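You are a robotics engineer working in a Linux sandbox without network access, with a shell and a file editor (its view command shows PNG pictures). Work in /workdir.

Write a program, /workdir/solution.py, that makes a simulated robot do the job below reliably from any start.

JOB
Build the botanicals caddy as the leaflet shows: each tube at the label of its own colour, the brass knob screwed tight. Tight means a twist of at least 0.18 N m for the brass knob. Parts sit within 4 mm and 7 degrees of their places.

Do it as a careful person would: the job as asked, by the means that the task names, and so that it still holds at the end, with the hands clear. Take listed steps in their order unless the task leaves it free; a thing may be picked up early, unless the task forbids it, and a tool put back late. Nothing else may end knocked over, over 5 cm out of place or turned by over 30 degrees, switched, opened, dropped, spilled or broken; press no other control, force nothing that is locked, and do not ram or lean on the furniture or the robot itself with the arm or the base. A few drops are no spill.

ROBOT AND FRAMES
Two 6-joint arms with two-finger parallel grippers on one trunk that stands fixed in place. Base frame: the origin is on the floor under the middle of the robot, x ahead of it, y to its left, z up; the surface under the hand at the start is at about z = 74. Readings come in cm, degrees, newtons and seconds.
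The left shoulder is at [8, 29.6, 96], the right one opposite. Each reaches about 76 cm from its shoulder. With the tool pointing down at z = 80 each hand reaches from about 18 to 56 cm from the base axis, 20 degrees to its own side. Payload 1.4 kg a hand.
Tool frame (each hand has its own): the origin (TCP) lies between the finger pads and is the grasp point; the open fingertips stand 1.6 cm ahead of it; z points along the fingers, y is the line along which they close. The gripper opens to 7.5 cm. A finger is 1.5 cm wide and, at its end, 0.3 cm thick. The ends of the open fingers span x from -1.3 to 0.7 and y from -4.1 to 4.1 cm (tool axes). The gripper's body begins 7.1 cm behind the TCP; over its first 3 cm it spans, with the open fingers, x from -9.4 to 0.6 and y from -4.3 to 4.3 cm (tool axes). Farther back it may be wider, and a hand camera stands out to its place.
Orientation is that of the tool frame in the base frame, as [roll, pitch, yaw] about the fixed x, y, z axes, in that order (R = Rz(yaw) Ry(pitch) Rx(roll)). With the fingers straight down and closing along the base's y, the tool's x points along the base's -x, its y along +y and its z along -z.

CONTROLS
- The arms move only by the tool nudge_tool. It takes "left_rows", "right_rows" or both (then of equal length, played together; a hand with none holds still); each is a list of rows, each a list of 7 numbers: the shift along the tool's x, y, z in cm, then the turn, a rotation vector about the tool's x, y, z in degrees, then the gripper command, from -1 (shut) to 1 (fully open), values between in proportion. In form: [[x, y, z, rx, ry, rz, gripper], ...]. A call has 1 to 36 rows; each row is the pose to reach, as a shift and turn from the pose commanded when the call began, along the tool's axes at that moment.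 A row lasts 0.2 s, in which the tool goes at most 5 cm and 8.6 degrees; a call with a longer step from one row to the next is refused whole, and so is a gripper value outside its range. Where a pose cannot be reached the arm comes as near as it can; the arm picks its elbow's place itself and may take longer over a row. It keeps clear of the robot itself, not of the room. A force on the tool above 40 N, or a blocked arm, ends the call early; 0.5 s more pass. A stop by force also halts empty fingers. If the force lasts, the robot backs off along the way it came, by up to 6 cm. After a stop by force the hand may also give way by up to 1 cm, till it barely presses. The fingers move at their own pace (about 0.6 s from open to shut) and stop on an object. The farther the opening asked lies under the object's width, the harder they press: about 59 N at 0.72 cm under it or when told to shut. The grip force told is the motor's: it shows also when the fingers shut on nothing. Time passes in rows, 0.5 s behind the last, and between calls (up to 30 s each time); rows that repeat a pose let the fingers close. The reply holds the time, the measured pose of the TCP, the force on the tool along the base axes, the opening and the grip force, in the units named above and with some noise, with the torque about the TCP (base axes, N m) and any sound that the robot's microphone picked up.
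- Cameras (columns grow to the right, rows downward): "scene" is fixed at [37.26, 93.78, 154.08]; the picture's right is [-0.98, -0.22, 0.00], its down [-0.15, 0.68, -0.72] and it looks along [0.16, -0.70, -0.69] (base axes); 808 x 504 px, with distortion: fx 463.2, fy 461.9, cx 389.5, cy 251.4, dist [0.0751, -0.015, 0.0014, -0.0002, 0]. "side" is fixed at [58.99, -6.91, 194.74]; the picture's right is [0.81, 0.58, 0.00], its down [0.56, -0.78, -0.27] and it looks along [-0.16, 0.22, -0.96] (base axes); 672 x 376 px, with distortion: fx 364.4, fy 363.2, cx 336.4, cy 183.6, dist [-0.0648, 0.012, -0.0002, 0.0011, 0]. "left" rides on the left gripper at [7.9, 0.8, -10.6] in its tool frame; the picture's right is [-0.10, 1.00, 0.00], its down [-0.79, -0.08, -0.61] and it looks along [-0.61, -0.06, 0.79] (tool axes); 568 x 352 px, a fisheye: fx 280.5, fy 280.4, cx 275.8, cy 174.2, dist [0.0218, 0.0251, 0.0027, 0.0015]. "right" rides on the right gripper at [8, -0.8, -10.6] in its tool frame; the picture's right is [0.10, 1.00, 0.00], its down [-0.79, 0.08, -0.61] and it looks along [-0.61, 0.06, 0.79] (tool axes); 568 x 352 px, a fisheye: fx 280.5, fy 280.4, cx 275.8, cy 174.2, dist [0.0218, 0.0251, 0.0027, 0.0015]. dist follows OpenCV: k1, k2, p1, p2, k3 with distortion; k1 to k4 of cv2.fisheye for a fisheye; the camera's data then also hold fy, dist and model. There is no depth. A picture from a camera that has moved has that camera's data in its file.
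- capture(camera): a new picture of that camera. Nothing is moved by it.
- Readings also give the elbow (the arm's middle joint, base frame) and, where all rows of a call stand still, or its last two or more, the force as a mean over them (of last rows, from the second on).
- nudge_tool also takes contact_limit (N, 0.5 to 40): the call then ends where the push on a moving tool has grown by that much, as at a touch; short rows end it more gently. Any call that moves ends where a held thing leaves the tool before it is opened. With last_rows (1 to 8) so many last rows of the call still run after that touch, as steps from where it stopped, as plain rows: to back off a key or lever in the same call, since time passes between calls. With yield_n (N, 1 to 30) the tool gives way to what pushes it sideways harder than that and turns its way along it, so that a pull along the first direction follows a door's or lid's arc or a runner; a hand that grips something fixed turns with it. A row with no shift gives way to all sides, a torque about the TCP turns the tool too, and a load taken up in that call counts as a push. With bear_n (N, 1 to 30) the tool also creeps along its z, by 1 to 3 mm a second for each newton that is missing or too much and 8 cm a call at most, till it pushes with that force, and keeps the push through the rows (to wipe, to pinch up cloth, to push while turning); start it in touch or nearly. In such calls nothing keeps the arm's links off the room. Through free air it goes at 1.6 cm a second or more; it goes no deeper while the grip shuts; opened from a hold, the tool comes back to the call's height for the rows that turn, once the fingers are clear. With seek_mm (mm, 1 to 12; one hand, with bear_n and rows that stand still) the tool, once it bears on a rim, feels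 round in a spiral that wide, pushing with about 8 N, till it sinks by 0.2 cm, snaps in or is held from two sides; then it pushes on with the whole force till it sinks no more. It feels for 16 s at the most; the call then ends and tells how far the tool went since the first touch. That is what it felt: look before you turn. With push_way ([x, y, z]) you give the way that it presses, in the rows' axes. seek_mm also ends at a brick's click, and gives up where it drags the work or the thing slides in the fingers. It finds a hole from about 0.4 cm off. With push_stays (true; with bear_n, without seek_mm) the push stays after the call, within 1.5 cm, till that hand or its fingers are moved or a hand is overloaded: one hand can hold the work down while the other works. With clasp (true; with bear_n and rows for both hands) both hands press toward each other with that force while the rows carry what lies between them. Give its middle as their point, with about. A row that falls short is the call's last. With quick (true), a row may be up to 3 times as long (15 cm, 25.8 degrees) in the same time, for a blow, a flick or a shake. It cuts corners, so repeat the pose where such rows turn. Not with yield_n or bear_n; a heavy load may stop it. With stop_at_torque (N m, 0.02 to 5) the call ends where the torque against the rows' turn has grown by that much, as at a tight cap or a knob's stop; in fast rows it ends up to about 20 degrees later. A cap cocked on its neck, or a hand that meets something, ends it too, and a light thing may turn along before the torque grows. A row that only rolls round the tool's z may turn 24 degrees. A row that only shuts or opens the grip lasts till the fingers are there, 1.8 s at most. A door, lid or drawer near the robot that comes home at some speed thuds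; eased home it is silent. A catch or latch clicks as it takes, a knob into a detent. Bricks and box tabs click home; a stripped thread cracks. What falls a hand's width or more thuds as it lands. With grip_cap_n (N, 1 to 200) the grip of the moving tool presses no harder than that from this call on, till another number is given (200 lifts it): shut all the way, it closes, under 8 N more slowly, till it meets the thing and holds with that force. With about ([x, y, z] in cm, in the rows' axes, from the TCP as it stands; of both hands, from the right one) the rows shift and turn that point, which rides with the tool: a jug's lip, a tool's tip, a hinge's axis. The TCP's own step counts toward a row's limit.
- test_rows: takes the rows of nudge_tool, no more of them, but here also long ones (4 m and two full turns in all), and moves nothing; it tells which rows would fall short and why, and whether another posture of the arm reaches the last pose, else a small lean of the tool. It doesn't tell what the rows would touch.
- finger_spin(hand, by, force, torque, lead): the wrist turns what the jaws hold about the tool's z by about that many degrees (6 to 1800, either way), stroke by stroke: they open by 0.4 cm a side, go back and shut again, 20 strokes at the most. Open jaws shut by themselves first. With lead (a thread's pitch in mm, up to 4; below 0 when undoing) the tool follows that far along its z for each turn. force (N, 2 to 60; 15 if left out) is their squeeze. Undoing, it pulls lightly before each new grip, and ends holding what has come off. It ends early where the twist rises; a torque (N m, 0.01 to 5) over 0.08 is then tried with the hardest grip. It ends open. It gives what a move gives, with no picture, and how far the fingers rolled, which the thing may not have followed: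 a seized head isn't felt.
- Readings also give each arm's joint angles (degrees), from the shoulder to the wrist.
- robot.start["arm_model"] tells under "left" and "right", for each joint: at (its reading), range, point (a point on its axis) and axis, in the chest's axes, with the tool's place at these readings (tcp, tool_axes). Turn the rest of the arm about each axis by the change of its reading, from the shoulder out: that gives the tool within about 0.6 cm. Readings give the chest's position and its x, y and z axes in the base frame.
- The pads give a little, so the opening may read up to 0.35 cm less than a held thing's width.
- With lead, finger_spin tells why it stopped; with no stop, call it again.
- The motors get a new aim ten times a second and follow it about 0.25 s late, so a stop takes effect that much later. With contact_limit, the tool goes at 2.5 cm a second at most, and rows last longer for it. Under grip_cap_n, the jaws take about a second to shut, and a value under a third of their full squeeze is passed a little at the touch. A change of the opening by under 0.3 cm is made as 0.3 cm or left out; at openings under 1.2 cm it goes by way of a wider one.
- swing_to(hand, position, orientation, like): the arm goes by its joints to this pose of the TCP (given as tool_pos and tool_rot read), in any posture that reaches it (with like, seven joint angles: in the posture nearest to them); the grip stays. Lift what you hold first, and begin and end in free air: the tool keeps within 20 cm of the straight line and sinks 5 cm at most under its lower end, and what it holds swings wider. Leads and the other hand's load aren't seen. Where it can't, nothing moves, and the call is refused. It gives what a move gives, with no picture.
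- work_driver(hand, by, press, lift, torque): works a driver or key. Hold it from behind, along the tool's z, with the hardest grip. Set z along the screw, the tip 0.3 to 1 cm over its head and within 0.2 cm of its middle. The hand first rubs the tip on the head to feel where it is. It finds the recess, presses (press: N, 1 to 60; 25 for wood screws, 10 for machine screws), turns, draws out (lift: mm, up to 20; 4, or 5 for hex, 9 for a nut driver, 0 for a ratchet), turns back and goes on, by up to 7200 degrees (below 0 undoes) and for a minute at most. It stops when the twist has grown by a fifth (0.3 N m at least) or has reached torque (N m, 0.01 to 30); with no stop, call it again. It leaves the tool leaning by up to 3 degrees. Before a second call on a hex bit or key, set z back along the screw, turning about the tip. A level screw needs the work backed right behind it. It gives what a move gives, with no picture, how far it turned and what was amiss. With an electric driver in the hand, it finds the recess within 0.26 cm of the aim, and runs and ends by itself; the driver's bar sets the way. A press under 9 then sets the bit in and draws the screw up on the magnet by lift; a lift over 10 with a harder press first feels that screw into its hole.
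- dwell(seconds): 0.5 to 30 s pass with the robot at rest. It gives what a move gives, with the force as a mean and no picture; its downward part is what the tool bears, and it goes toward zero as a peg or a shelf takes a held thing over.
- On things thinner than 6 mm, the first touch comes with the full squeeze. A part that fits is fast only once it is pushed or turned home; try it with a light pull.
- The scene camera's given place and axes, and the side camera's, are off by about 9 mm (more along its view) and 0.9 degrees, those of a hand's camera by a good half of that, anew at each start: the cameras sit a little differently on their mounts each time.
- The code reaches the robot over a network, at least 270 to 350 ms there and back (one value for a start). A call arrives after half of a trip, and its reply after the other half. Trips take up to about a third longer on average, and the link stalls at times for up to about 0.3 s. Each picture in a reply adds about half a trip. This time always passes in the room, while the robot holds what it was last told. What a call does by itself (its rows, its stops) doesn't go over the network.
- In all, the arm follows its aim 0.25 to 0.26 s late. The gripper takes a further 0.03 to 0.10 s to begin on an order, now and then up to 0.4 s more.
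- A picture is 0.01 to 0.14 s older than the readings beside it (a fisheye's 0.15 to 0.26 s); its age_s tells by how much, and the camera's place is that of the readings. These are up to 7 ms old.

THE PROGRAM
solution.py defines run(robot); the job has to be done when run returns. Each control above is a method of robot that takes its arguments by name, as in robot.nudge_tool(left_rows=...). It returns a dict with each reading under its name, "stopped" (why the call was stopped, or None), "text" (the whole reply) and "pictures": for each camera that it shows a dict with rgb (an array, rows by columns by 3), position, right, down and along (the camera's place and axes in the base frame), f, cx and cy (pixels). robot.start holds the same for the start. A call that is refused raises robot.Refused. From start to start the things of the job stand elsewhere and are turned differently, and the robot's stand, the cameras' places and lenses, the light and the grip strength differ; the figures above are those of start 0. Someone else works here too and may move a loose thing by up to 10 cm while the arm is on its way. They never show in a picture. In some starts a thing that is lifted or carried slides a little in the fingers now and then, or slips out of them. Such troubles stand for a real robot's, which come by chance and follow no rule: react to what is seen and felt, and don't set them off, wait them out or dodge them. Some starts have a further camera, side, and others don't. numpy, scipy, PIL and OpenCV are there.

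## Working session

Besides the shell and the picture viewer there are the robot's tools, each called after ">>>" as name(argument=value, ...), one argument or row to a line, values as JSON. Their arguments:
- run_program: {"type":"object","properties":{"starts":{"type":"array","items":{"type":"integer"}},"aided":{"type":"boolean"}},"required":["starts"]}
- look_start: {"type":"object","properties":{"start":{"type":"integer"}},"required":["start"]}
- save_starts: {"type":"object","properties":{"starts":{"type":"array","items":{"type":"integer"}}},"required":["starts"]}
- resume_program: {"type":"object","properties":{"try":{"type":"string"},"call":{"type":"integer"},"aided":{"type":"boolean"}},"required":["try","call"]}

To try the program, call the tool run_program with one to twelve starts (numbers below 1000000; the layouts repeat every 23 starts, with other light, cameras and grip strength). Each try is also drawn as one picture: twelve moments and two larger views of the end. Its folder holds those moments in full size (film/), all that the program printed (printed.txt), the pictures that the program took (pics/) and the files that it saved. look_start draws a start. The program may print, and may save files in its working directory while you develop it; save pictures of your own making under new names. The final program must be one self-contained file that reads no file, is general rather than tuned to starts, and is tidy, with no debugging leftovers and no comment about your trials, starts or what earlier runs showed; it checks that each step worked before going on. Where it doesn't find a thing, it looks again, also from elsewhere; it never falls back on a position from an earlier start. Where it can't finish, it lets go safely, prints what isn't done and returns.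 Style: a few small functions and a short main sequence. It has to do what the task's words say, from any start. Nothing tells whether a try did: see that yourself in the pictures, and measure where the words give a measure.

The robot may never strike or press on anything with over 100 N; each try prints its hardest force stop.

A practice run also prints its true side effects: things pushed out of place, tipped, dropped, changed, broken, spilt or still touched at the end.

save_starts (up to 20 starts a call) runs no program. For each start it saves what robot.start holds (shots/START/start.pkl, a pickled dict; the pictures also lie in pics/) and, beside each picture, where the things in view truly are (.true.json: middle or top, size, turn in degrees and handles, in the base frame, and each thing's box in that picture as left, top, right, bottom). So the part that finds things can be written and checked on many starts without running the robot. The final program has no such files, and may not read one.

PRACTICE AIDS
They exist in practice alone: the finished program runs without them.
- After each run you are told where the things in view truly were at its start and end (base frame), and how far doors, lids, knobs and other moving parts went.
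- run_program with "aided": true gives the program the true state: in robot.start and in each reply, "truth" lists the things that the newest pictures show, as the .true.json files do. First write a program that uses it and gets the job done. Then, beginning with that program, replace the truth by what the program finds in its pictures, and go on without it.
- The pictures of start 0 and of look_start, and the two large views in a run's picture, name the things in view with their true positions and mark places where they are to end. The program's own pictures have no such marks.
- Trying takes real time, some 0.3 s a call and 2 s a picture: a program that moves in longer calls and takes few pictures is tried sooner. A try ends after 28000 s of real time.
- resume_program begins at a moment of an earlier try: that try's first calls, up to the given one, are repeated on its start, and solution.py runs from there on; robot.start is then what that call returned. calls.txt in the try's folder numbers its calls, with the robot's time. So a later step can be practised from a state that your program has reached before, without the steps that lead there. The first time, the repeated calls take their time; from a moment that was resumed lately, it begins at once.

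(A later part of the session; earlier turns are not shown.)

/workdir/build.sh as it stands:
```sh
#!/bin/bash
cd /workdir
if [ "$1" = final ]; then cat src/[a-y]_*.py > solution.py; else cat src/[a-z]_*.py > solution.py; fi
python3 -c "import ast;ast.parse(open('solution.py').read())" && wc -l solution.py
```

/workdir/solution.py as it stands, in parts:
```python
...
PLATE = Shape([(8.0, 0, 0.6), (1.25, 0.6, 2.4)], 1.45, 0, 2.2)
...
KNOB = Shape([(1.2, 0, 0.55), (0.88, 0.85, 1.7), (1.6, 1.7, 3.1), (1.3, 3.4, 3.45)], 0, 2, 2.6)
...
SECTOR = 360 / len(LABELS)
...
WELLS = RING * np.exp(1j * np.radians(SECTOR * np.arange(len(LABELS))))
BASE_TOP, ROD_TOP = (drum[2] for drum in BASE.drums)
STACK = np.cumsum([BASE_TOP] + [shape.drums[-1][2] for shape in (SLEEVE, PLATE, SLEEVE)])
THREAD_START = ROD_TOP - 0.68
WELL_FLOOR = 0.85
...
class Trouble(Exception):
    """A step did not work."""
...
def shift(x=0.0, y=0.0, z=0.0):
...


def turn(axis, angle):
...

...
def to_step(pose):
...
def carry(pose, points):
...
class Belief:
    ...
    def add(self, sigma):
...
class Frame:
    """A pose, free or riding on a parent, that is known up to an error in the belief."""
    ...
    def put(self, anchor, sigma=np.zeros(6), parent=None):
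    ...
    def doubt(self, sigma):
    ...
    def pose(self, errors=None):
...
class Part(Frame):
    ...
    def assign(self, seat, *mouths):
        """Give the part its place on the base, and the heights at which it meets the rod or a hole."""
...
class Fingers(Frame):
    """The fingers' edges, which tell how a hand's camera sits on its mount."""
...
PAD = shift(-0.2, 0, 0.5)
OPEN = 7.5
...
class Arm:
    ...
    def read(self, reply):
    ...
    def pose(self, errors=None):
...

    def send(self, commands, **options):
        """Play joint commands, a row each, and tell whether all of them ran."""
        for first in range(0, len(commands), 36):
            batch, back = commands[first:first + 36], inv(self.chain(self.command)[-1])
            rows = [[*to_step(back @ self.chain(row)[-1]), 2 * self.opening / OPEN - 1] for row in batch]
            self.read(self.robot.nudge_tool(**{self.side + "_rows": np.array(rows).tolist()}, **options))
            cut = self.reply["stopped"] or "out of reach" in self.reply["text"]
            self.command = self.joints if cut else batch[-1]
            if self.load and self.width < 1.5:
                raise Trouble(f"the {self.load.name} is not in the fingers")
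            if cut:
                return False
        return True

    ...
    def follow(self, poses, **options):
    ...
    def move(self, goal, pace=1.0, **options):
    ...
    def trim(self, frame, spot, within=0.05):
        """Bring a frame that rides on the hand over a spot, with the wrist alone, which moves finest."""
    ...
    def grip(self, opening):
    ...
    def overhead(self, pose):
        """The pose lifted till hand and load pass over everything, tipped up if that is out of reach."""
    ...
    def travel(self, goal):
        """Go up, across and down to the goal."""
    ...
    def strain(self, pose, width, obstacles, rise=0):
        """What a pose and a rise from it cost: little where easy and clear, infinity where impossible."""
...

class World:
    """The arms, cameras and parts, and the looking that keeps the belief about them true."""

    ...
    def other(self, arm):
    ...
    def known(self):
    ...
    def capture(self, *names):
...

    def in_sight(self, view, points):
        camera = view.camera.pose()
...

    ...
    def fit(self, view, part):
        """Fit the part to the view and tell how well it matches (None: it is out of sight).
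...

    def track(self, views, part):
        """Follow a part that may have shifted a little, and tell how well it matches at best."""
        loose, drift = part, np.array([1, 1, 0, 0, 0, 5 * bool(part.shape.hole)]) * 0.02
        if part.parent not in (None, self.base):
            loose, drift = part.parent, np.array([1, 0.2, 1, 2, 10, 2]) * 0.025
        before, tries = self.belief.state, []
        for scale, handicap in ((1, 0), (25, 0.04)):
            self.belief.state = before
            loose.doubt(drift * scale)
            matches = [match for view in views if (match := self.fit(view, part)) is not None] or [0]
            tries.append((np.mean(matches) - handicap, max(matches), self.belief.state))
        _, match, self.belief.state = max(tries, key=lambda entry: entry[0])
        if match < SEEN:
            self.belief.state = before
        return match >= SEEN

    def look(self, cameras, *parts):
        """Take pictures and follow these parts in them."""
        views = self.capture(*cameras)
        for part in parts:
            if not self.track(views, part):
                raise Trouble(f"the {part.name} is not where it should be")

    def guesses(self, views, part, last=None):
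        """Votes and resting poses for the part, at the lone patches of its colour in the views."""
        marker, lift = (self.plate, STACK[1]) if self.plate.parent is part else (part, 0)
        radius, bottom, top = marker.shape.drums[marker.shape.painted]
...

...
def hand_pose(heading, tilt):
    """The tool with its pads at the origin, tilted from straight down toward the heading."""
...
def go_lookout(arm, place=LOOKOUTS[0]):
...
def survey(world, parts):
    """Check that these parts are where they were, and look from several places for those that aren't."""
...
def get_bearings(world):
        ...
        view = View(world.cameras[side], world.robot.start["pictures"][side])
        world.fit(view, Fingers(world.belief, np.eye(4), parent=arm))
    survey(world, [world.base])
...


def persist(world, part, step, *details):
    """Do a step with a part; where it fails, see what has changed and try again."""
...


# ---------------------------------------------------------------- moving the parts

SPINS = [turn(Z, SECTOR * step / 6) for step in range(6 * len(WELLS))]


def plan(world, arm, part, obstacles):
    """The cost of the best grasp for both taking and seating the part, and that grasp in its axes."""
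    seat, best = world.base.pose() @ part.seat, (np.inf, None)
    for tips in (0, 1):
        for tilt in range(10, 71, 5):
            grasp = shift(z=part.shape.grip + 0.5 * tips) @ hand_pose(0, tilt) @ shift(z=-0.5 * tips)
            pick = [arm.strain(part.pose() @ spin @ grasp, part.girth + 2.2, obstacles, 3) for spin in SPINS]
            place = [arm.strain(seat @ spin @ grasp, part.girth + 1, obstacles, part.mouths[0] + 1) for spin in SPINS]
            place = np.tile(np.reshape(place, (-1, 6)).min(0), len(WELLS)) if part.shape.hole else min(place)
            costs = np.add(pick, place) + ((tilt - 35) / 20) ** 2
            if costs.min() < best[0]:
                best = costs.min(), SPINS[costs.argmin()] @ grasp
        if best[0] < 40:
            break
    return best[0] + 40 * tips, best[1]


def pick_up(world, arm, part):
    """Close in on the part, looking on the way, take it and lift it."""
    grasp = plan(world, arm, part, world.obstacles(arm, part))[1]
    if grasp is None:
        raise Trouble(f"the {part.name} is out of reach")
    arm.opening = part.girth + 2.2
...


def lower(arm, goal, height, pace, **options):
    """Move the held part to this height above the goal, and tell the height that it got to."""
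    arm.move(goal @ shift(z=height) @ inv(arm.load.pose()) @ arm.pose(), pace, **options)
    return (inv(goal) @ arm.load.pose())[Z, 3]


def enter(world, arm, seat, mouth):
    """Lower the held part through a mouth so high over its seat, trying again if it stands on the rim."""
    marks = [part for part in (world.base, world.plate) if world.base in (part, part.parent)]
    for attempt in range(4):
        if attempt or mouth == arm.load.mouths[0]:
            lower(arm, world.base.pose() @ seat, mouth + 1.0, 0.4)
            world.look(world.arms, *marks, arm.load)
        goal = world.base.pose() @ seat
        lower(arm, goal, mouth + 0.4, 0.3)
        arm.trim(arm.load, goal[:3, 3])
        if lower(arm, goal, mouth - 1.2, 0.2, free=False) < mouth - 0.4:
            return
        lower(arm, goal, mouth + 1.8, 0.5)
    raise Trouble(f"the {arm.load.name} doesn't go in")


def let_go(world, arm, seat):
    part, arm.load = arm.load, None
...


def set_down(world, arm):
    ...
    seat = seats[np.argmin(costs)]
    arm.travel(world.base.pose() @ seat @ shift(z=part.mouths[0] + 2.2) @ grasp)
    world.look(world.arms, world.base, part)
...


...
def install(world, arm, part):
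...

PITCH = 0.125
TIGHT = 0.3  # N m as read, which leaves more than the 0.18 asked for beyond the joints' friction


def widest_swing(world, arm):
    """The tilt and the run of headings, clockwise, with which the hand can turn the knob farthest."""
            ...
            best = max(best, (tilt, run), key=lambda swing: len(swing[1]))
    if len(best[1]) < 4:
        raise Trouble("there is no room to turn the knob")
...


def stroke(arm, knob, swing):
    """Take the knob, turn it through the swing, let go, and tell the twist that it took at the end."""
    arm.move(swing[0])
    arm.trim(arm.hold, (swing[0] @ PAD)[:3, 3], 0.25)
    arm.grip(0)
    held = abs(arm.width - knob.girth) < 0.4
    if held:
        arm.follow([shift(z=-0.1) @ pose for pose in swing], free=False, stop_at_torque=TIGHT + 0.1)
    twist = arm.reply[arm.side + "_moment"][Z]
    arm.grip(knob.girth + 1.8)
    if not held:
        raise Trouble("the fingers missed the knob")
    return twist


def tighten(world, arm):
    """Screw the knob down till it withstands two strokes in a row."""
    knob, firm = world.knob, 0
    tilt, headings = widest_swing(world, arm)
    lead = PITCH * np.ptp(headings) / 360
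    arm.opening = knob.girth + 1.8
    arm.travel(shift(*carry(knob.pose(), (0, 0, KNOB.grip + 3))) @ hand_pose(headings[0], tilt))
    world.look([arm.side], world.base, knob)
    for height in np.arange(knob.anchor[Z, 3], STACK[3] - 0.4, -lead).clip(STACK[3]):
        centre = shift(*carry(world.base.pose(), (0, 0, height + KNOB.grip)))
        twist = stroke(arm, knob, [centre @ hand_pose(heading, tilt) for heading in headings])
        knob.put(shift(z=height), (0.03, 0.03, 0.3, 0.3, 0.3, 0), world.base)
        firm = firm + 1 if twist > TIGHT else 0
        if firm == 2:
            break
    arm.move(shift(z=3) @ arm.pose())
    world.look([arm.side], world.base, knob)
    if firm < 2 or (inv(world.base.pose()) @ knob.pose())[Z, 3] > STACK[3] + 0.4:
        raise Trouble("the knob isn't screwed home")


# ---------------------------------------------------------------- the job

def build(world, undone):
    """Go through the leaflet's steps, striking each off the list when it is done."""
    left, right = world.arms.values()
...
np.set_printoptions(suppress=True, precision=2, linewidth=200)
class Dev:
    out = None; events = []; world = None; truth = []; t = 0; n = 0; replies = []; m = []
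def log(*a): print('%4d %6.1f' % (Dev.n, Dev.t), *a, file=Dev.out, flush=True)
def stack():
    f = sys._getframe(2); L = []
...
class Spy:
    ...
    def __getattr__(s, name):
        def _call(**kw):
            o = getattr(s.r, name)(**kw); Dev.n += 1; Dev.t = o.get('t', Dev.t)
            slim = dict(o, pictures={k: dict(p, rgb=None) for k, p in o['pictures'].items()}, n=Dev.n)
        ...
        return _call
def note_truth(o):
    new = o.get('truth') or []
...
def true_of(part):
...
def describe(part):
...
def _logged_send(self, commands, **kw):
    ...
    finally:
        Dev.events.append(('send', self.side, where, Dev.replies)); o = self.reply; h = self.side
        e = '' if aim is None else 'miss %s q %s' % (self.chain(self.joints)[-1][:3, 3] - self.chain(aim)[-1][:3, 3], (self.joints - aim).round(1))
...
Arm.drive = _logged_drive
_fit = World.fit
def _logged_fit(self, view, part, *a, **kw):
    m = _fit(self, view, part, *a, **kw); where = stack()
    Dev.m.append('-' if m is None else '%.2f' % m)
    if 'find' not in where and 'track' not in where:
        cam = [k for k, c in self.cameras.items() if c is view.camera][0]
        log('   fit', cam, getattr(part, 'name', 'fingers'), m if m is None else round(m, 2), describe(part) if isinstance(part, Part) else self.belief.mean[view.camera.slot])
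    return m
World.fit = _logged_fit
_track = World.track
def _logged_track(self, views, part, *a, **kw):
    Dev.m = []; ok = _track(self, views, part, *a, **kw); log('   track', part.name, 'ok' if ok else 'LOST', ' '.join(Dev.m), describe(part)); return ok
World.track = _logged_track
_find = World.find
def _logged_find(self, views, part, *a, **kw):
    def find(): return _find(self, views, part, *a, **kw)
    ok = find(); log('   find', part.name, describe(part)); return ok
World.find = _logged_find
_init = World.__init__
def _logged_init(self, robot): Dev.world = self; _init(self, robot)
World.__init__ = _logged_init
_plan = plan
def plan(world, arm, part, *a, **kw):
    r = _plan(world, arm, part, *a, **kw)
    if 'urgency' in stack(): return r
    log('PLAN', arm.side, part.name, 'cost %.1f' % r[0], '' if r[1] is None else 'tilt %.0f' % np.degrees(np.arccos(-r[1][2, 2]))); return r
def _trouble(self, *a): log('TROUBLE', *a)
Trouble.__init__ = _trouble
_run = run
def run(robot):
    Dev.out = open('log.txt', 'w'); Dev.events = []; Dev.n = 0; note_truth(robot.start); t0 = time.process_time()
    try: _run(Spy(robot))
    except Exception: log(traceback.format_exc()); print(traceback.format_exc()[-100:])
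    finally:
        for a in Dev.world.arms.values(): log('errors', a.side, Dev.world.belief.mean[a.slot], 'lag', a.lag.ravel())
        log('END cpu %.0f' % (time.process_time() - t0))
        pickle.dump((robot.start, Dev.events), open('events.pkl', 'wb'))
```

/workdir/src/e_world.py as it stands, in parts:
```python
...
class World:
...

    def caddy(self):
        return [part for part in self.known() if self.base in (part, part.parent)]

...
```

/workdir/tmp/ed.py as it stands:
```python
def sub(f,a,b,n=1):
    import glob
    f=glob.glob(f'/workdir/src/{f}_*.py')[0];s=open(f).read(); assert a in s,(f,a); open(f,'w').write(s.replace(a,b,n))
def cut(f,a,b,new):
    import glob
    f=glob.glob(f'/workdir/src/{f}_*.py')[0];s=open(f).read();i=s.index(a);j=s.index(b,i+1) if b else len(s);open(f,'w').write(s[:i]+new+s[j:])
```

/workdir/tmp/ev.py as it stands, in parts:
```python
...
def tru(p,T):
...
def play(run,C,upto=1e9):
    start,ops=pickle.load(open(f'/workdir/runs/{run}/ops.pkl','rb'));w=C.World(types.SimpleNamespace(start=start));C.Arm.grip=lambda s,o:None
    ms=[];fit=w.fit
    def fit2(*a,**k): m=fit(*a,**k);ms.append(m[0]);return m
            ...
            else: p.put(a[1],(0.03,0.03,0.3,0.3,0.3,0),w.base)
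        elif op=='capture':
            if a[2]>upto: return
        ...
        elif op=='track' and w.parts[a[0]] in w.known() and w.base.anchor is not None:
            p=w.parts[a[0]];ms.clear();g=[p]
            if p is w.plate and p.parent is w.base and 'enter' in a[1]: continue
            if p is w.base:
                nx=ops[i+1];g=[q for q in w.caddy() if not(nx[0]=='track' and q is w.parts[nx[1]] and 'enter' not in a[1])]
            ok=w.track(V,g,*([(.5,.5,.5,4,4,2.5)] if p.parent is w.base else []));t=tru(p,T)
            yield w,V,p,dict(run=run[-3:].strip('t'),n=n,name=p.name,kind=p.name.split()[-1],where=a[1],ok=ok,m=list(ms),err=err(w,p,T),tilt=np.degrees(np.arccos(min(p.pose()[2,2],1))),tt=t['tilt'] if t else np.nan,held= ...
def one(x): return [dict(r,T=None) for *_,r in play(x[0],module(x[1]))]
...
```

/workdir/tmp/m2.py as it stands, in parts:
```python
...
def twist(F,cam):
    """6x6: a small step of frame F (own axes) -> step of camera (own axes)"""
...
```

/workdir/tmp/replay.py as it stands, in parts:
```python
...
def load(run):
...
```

```bash
cd /workdir/tmp; python3 - <<'E'
from ed import *
cut('e','    def caddy(','    def in_sight(','')
cut('e','    def track(','    def guesses(','''    def track(self, views, part):
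        """Follow a part and what sits on it, still or shifted a little, and tell whether it is seen."""
        riders = [other for other in self.known() if other.parent is part]
        for rider in riders:
            rider.doubt(WOBBLE)
        if part.parent is None:
            loose, drift = part, (np.reshape(NUDGE, (2, 3)) @ part.pose()[:3, :3] ** 2).ravel()
        else:
            loose, drift = (part, JOLT) if part.parent is self.base else (part.parent, SLIDE)
        before, tries = self.belief.state, []
        for share, handicap, order in ((0.04, 0, 1), (1, 2, 1), (1, 2, -1))[:len(views) + 1]:
            self.belief.state = before
            loose.doubt(np.multiply(drift, share))
            if evidence := sum(self.fit(view, [part, *riders])[1] for view in views[::order]):
                tries.append((evidence - handicap, self.belief.state))
        _, self.belief.state = max(tries, key=lambda entry: entry[0], default=(0, before))
        return bool(tries)

    def look(self, cameras, *parts):
        """Take pictures and follow these parts in them."""
        views = self.capture(*cameras)
        for part in parts:
            if not self.track(views, part):
                raise Trouble(f"the {part.name} is not where it should be")

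''')
cut('e','NUDGE = ','class World','''# How a part may shift and turn unseen: on the table, in the fingers, in its seat, out of its seat.
NUDGE = (0.5, 0.5, 0, 0, 0, 2.5)
SLIDE = (0.6, 0.12, 0.6, 1.25, 6, 1.25)
WOBBLE = (0.02, 0.02, 0, 0.1, 0.1, 0.5)
JOLT = (0.5, 0.5, 0.5, 4, 4, 2.5)


''')
sub('c','''    def send(self''','''    def twist(self):
        """The torque on the tool about the vertical, in N m."""
        return self.reply[self.side + "_moment"][Z]

    def send(self''')
sub('f','world.fit(view, Fingers(world.belief, np.eye(4), parent=arm))','world.fit(view, [Fingers(world.belief, np.eye(4), parent=arm)])')
cut('f','def persist(','# ---------------------------------------------------------------- moving','''def recover(world, part):
    """Find out what has changed since a step with this part failed."""
    for arm in world.arms.values():
        if arm.load and arm.width < 1.5:
            arm.load.put(shift(z=-20) @ arm.load.pose())
            arm.load = None
            arm.grip(OPEN)
    held = [arm.load for arm in world.arms.values()]
    survey(world, [other for other in world.parts if (other is part or not other.parent) and other not in held])


def persist(world, part, step, *details):
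    """Do a step with a part; where it fails, look around and try again."""
    for attempt in range(8):
        try:
            if attempt:
                recover(world, part)
            return step(world, *details)
        except (Trouble, world.robot.Refused) as trouble:
            print(f"Looking again: {trouble}.")
    raise Trouble(f"there is no getting on with the {part.name}")


''')
cut('f','SPINS = ','def pick_up','''SPINS = [turn(Z, SECTOR * step / 6) for step in range(6 * len(WELLS))]
PROBES = [shift()] * 2 + [shift(*0.3 * turn(Z, angle)[:3, X]) for angle in (0, 144, 288, 72, 216)]


def grasps(part):
    """Ways to hold the part, in its own axes, each with a price; fingertips alone hold worst."""
    return sorted(((price + ((tilt - 35) / 20) ** 2, shift(z=part.shape.grip + up) @ hand_pose(0, tilt) @ shift(z=-back))
                   for price, up, back in ((0, 0, 0), (15, 0, 0.5), (40, 0.5, 0.5)) for tilt in range(10, 71, 5)),
                  key=lambda entry: entry[0])


def plan(world, arm, part, obstacles):
    """The cost of the best grasp for both taking and seating the part, and that grasp."""
    start, seat, best = part.pose(), world.base.pose() @ part.seat, (np.inf, None)
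    for price, grasp in grasps(part):
        if price < best[0]:
            pick = [arm.strain(start @ spin @ grasp, part.girth + 2.2, obstacles, 3) for spin in SPINS]
            place = [arm.strain(seat @ spin @ grasp, part.girth + 1, obstacles, part.mouths[0] + 1) for spin in SPINS]
            place = np.tile(np.reshape(place, (-1, 6)).min(0), len(WELLS)) if part.shape.hole else min(place)
            costs = price + np.add(pick, place)
            best = min(best, (costs.min(), SPINS[costs.argmin()] @ grasp), key=lambda entry: entry[0])
    return best


''')
cut('f','def lower(','def let_go','''def lower(arm, goal, height, pace, **options):
    """Move the held part to this height above the goal."""
    arm.move(goal @ shift(z=height) @ inv(arm.load.pose()) @ arm.pose(), pace, **options)


def enter(world, arm, seat, mouth):
    """Lower the held part through a mouth so high over its seat, feeling around if it stands on the rim."""
    for attempt, probe in enumerate(PROBES):
        if attempt or mouth == arm.load.mouths[0]:
            lower(arm, world.base.pose() @ seat, mouth + 1.0, 0.6)
            world.look(world.arms, world.base, arm.load)
        goal = probe @ world.base.pose() @ seat
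        lower(arm, goal, mouth + 0.4, 0.3)
        arm.trim(arm.load, goal[:3, 3])
        lower(arm, goal, mouth - 1.3, 0.2, free=False)
        world.look(world.arms, world.base, arm.load)
        if (inv(goal) @ arm.load.pose())[Z, 3] < mouth - 0.4:
            return
        lower(arm, goal, mouth + 1.8, 0.5)
    raise Trouble(f"the {arm.load.name} doesn't go in")


''')
sub('f','''    arm.travel(world.base.pose() @ seat @ shift(z=part.mouths[0] + 2.2) @ grasp)''','''    arm.travel(arm.overhead(world.base.pose() @ seat @ grasp))''')
cut('f','PITCH = ','def widest','''PITCH = 0.125
TIGHT = 0.35  # N m as read, which leaves more than the 0.18 asked for beyond the joints' friction


''')
cut('f','def stroke(','# ---------------------------------------------------------------- the job','''def stroke(arm, knob, swing):
    """Turn the knob through the swing unless it withstands the first bit; tell the angle, or else 0."""
    arm.move(swing[0])
    arm.trim(arm.hold, (swing[0] @ PAD)[:3, 3], 0.25)
    arm.grip(0)
    held, start = abs(arm.width - knob.girth) < 0.4, arm.pose()
    pressed = [shift(z=-0.1) @ pose for pose in swing]
    begun = held and arm.follow(pressed[:4], free=False)
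    firm = arm.twist() > TIGHT
    if begun and not firm:
        arm.follow(pressed[4:], free=False, stop_at_torque=TIGHT - 0.1)
    angle = abs(to_step(arm.pose() @ inv(start))[-1])
    arm.grip(knob.girth + 1.8)
    if not held:
        raise Trouble("the fingers missed the knob")
    return 0 if firm else angle


def tighten(world, arm):
    """Screw the knob down till it withstands two fresh grips in a row."""
    knob, angles = world.knob, []
    if knob.parent is not world.base or world.base.anchor is None:
        raise Trouble("the knob isn't seen on the rod")
    tilt, headings = widest_swing(world, arm)
    arm.opening = knob.girth + 1.8
    arm.travel(shift(*carry(knob.pose(), (0, 0, KNOB.grip + 3))) @ hand_pose(headings[0], tilt))
    while angles[-2:] != [0, 0]:
        if len(angles) > 60:
            raise Trouble("the knob doesn't get tight")
        if len(angles) % 6 == 0:
            world.look([arm.side], world.base)
        centre = shift(*carry(world.base.pose() @ knob.anchor, (0, 0, KNOB.grip)))
        angles.append(stroke(arm, knob, [centre @ hand_pose(heading, tilt) for heading in headings]))
        height = max(knob.anchor[Z, 3] - PITCH * angles[-1] / 360, STACK[3])
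        knob.put(shift(z=height), (0.03, 0.03, 0.2, 0.3, 0.3, 0), world.base)
    arm.move(shift(z=3) @ arm.pose())
    world.look([arm.side], world.base)
    if (inv(world.base.pose()) @ knob.pose())[Z, 3] > STACK[3] + 0.4:
        raise Trouble("the knob isn't screwed home")


''')
sub('f','if len(best[1]) < 4:','if len(best[1]) < 6:')
cut('z','class Dev:','def stack','''class Dev:
    out = None; ops = []; world = None; truth = []; t = 0; n = 0; replies = []; m = []; drop = 0; rng = np.random.default_rng(); dropped = {}
def log(*a): print('%4d %6.1f' % (Dev.n, Dev.t), *a, file=Dev.out, flush=True)
''')
cut('z','            o = getattr','def note_truth','''            if name == 'nudge_tool' and stack().endswith('set_down/travel'):
                side = [k for k in kw if k.endswith('rows')][0]; p = Dev.world.arms[side[:-5]].load; R = kw[side]
                if Dev.rng.random() < DROP.get(p.name.split()[-1], 0) and not Dev.dropped.get(p) and len(R) > 8:
                    k = Dev.rng.integers(1, len(R) - 3); Dev.dropped[p] = 1; log('INJECTED DROP', p.name, k, len(R))
                    kw[side] = (R[:k] + [r[:6] + [0.3] for r in R[k:k + 3]] + [R[k + 2][:6] + [-1]])[:36]
            o = getattr(s.r, name)(**kw); Dev.n += 1; Dev.t = o.get('t', Dev.t)
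            if name == 'capture': note_truth(o)
            else: Dev.replies.append(o)
            return o
        return _call
DROP = {}
''')
sub('z',"Dev.events.append(('send', self.side, where, Dev.replies)); ","")
cut('z','_fit = World.fit','_init = World.__init__','''_fit = World.fit
def _logged_fit(self, view, parts, *a, **kw):
    m = _fit(self, view, parts, *a, **kw); Dev.m.append('%.0f' % (100 * m[0])); return m
World.fit = _logged_fit
_track = World.track
def _logged_track(self, views, part, *a, **kw):
    Dev.ops.append(('track', self.parts.index(part), stack()))
    Dev.m = []; ok = _track(self, views, part, *a, **kw); log('   track', part.name, 'ok' if ok else 'LOST', ' '.join(Dev.m), describe(part)); return ok
World.track = _logged_track
_find = World.find
def _logged_find(self, views, part, *a, **kw):
    Dev.ops.append(('find', self.parts.index(part)))
    def find(): return _find(self, views, part, *a, **kw)
    ok = find(); log('   find', part.name, describe(part)); return ok
World.find = _logged_find
_capture = World.capture
def _logged_capture(self, *names):
    V = _capture(self, *names); Dev.ops.append(('capture', [(k, dict(v.lens, rgb=None)) for k, v in zip(names, V)], Dev.truth, Dev.n)); return V
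World.capture = _logged_capture
_read = Arm.read
def _logged_read(self, r):
    if self.joints is not None: Dev.ops.append(('read', self.side, {k: v for k, v in r.items() if k.startswith(self.side)}))
    _read(self, r)
Arm.read = _logged_read
_take = Arm.take
def _logged_take(self, part): Dev.ops.append(('grab', self.side, Dev.world.parts.index(part))); _take(self, part)
Arm.take = _logged_take
def _logged_put(self, anchor, sigma=np.zeros(6), parent=None):
    if not stack().endswith(('find', 'take')) and 'find' not in stack(): Dev.ops.append(('put', Dev.world.parts.index(self), anchor, sigma, parent is not None))
    Frame.put(self, anchor, sigma, parent)
Part.put = _logged_put
''')
sub('z','Dev.events = []; ','Dev.ops = []; Dev.truth = []; ')
sub('z',"(robot.start, Dev.events), open('events.pkl'","(robot.start, Dev.ops), open('ops.pkl'")
sub('z',"        for a in Dev.world.arms.values(): log('errors', a.side, Dev.world.belief.mean[a.slot], 'lag', a.lag.ravel())\n","")
s=open('ev.py').read()
i=s.index("            p=w.parts[a[0]];ms.clear();g=[p]");j=s.index("            yield w,V")
s=s[:i]+"""            p=w.parts[a[0]];ms.clear()
            if p is w.plate and p.parent is w.base and 'enter' in a[1]: continue
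            ok=w.track(V,p);t=tru(p,T)
"""+s[j:]
s=s.replace("        elif op=='capture':","""        elif op=='put':
            w.parts[a[0]].put(a[1],a[2],w.base if a[3] else None)
            for x in w.arms.values():
                if x.load is w.parts[a[0]]: x.load=None
        elif op=='capture':""")
s=s.replace("    ms=[];fit=w.fit","""    files=iter(sorted((f for f in glob.glob(f'/workdir/runs/{run}/pics/*.png') if not os.path.basename(f).startswith('000')),key=lambda f:int(os.path.basename(f).split('_')[0])))
    for o in ops:
        if o[0]=='capture':
            for k,l in o[1]: l['file']=next(files);assert k in l['file']
    ms=[];fit=w.fit""")
open('ev.py','w').write(s)
E
cd ..; ./build.sh; cat >> solution.py <<'E'
DROP = dict(tube=1, knob=1)
def build(world, undone):
    left, right = world.arms.values()
    get_bearings(world)
    for tube, well in zip(world.tubes, WELLS):
        tube.assign(shift(well.real, well.imag, WELL_FLOOR), STACK[1] + PLATE.drums[0][2], BASE_TOP)
    world.knob.assign(shift(z=THREAD_START), ROD_TOP)
    for part, height in zip((world.sleeves[0], world.plate, world.sleeves[1]), STACK): part.assign(shift(z=height), ROD_TOP)
    for part in (world.sleeves[0], world.plate): persist(world, part, install, left, part)
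    DROP['sleeve'] = 1
    for arm, part in [(left, world.sleeves[1]), (left, world.knob)] + [(right, t) for t in world.tubes]:
        try: install(world, arm, part)
        except Trouble as e:
            if arm.load: arm.load.put(shift(z=-20) @ arm.load.pose()); arm.load = None
            arm.grip(OPEN)
            for a in (left, right): go_lookout(a)
            world.capture(*sorted(world.cameras, key=lambda name: name in world.arms))
            Dev.ops.append(('find', world.parts.index(part)))
            c, t = true_of(part); print(part.name, (c + (0, 0, 20)).round(0), t and (t['centre'], t['tilt']), flush=True)
    undone.clear()
E
```

```text
1176 solution.py
```

>>> run_program(
  starts=[70,76,82],
  aided=true,
)

```text
start 70: the program ran to its end; ended at 488 s after 215 calls; force stops 0; side effects: bc rose on the floor; picture: runs/011_start70/film.png
truly, at the start (base frame, cm): marble caddy base middle [48.1, 4.8, 81.1], turned -90.0 degrees; walnut sleeve middle [66.1, 24.4, 76.1], turned -111.0 degrees; walnut sleeve middle [32.7, 28.9, 76.1], turned 119.0 degrees; bamboo guide plate middle [48.9, 28.8, 75.2], turned -78.0 degrees; blue-capped pea flower tube middle [35.6, -22.6, 79.8], turned -152.0 degrees; red-capped hibiscus tube middle [54.7, -19.8, 79.8], turned -103.0 degrees; yellow-capped chamomile tube middle [39.0, -18.1, 79.8], turned -134.0 degrees; purple-capped lavender tube middle [54.4, -14.2, 79.8], turned -85.0 degrees; green-capped mint tube middle [42.4, -13.6, 79.8], turned -116.0 degrees; pink-capped rose tube middle [32.3, -27.0, 79.8], turned -107.0 degrees; orange-capped calendula tube middle [54.9, -25.4, 79.8], turned -58.0 degrees; brass knob middle [63.0, 37.2, 75.8], turned 131.0 degrees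; bamboo tube holder middle [37.3, -20.3, 75.3], turned -127.0 degrees; bamboo tube holder middle [54.7, -19.8, 75.3], turned -87.0 degrees
truly, at the end (base frame, cm): marble caddy base middle [48.1, 4.8, 81.1], turned -90.0 degrees; walnut sleeve middle [65.6, 24.3, 76.1], turned -123.0 degrees; walnut sleeve middle [48.2, 4.8, 78.1], turned 144.0 degrees; bamboo guide plate middle [48.1, 4.7, 81.4], turned -90.0 degrees; blue-capped pea flower tube middle [35.5, -22.7, 79.8], turned -151.0 degrees; red-capped hibiscus tube middle [54.3, -19.9, 79.8], turned -103.0 degrees; yellow-capped chamomile tube middle [39.0, -18.2, 79.8], turned -134.0 degrees; purple-capped lavender tube middle [47.1, -7.1, 75.3], turned 92.0 degrees; green-capped mint tube middle [41.3, -14.2, 79.9], turned -110.0 degrees; pink-capped rose tube middle [22.9, -85.7, 1.3], turned 101.0 degrees; orange-capped calendula tube middle [54.5, -25.5, 79.8], turned -57.0 degrees; brass knob middle [63.0, 37.2, 75.8], turned 131.0 degrees; bamboo tube holder middle [37.3, -20.4, 75.3], turned -127.0 degrees; bamboo tube holder middle [54.3, -19.9, 75.3], turned -87.0 degrees
sleeve [62. 21. 93.] ([65.6, 24.3, 76.1], 0)
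knob [63. 37. 96.] ([63.0, 37.2, 75.8], 0)
blue tube [ 35. -23.  91.] ([35.6, -22.6, 79.8], 0)
red tube [ 53. -39.  77.] ([54.7, -19.8, 79.8], 0)
yellow tube [ 38. -18. 100.] ([39.0, -18.1, 79.8], 0)
purple tube [53. -3. 96.] ([47.1, -7.1, 75.3], 90)
green tube [ 42. -14. 100.] ([41.4, -14.2, 79.9], 16)
pink tube [ 29. -28.  84.] ([22.9, -85.7, 1.3], 90)
orange tube [ 54. -26.  88.] ([54.5, -25.5, 79.8], 0)
The caddy is built and its knob is tight.

start 76: the program ran to its end; ended at 300 s after 130 calls; force stops 0; side effects: none; picture: runs/011_start76/film.png
truly, at the start (base frame, cm): marble caddy base middle [52.5, 4.2, 81.1], turned -93.0 degrees; walnut sleeve middle [43.4, 45.4, 76.1], turned -167.0 degrees; walnut sleeve middle [50.6, 44.7, 76.1], turned -81.0 degrees; bamboo guide plate middle [37.6, 26.3, 75.2], turned -95.0 degrees; blue-capped pea flower tube middle [41.0, -24.2, 79.8], turned -96.0 degrees; red-capped hibiscus tube middle [54.6, -17.1, 79.8], turned -130.0 degrees; yellow-capped chamomile tube middle [39.2, -18.9, 79.8], turned -78.0 degrees; purple-capped lavender tube middle [56.9, -12.0, 79.8], turned -112.0 degrees; green-capped mint tube middle [37.4, -13.6, 79.8], turned -60.0 degrees; pink-capped rose tube middle [42.7, -29.5, 79.8], turned -51.0 degrees; orange-capped calendula tube middle [52.3, -22.2, 79.8], turned -85.0 degrees; brass knob middle [58.0, 42.1, 75.8], turned 170.0 degrees; bamboo tube holder middle [40.1, -21.6, 75.3], turned -71.0 degrees
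truly, at the end (base frame, cm): marble caddy base middle [52.5, 4.2, 81.1], turned -93.0 degrees; walnut sleeve middle [61.6, 49.4, 75.1], turned 99.0 degrees; walnut sleeve middle [52.6, 4.2, 78.1], turned -127.0 degrees; bamboo guide plate middle [52.5, 4.3, 81.4], turned -145.0 degrees; blue-capped pea flower tube middle [41.0, -24.2, 79.8], turned -96.0 degrees; red-capped hibiscus tube middle [54.6, -17.1, 79.8], turned -130.0 degrees; yellow-capped chamomile tube middle [39.2, -18.9, 79.8], turned -78.0 degrees; purple-capped lavender tube middle [56.9, -12.0, 79.8], turned -112.0 degrees; green-capped mint tube middle [37.4, -13.6, 79.8], turned -60.0 degrees; pink-capped rose tube middle [42.7, -29.5, 79.8], turned -51.0 degrees; orange-capped calendula tube middle [52.3, -22.2, 79.8], turned -85.0 degrees; brass knob middle [58.0, 42.1, 75.8], turned 170.0 degrees; bamboo tube holder middle [40.1, -21.6, 75.3], turned -71.0 degrees; bamboo tube holder middle [54.6, -17.1, 75.3], turned -114.0 degrees
sleeve [44. 41. 93.] ([61.6, 49.4, 75.1], 90)
knob [22. 62. 71.] ([58.0, 42.1, 75.8], 0)
Stopping: the left arm was stopped on its way.
Stopping: the left arm was stopped on its way.
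Not done: guide plate, blue tube, red tube, yellow tube, purple tube, green tube, pink tube, orange tube, sleeve, sleeve, knob, tightening.

start 82: the program ran to its end; ended at 409 s after 181 calls; force stops 0; side effects: none; picture: runs/011_start82/film.png
truly, at the start (base frame, cm): marble caddy base middle [52.0, 4.3, 81.1], turned -84.0 degrees; walnut sleeve middle [46.0, 19.3, 76.1], turned -72.0 degrees; walnut sleeve middle [67.2, 39.7, 76.1], turned 49.0 degrees; bamboo guide plate middle [45.4, 31.1, 75.2], turned -85.0 degrees; blue-capped pea flower tube middle [40.3, -26.6, 79.8], turned -98.0 degrees; red-capped hibiscus tube middle [58.1, -19.6, 79.8], turned -94.0 degrees; yellow-capped chamomile tube middle [38.7, -21.3, 79.8], turned -80.0 degrees; purple-capped lavender tube middle [56.9, -14.2, 79.8], turned -76.0 degrees; green-capped mint tube middle [37.0, -15.9, 79.8], turned -62.0 degrees; pink-capped rose tube middle [41.9, -32.0, 79.8], turned -53.0 degrees; orange-capped calendula tube middle [59.3, -25.1, 79.8], turned -49.0 degrees; brass knob middle [62.0, 33.7, 75.8], turned 85.0 degrees; bamboo tube holder middle [39.5, -24.0, 75.3], turned -73.0 degrees
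truly, at the end (base frame, cm): marble caddy base middle [52.0, 4.3, 81.1], turned -84.0 degrees; walnut sleeve middle [52.0, 4.4, 78.1], turned -84.0 degrees; walnut sleeve middle [67.0, 39.6, 76.1], turned 48.0 degrees; bamboo guide plate middle [52.0, 4.3, 81.4], turned -136.0 degrees; blue-capped pea flower tube middle [40.2, -26.6, 79.8], turned -98.0 degrees; red-capped hibiscus tube middle [57.6, -19.8, 79.8], turned -90.0 degrees; yellow-capped chamomile tube middle [38.6, -21.3, 79.8], turned -80.0 degrees; purple-capped lavender tube middle [56.1, -14.4, 79.8], turned -74.0 degrees; green-capped mint tube middle [37.0, -15.9, 79.8], turned -62.0 degrees; pink-capped rose tube middle [41.9, -32.0, 79.8], turned -53.0 degrees; orange-capped calendula tube middle [59.1, -25.2, 79.8], turned -45.0 degrees; brass knob middle [62.0, 33.7, 75.8], turned 85.0 degrees; bamboo tube holder middle [39.5, -24.0, 75.3], turned -73.0 degrees; bamboo tube holder middle [57.6, -19.8, 75.3], turned -74.0 degrees
sleeve [66. 34. 93.] ([67.0, 39.6, 76.1], 0)
knob [63. 34. 96.] ([62.0, 33.7, 75.8], 0)
blue tube [ 41. -26.  94.] ([40.2, -26.6, 79.8], 0)
red tube [ 56. -43.  76.] ([58.1, -19.6, 79.8], 0)
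yellow tube [ 39. -21. 100.] ([38.6, -21.3, 79.8], 0)
Stopping: the right arm was stopped on its way.
Not done: guide plate, blue tube, red tube, yellow tube, purple tube, green tube, pink tube, orange tube, sleeve, sleeve, knob, tightening.
```

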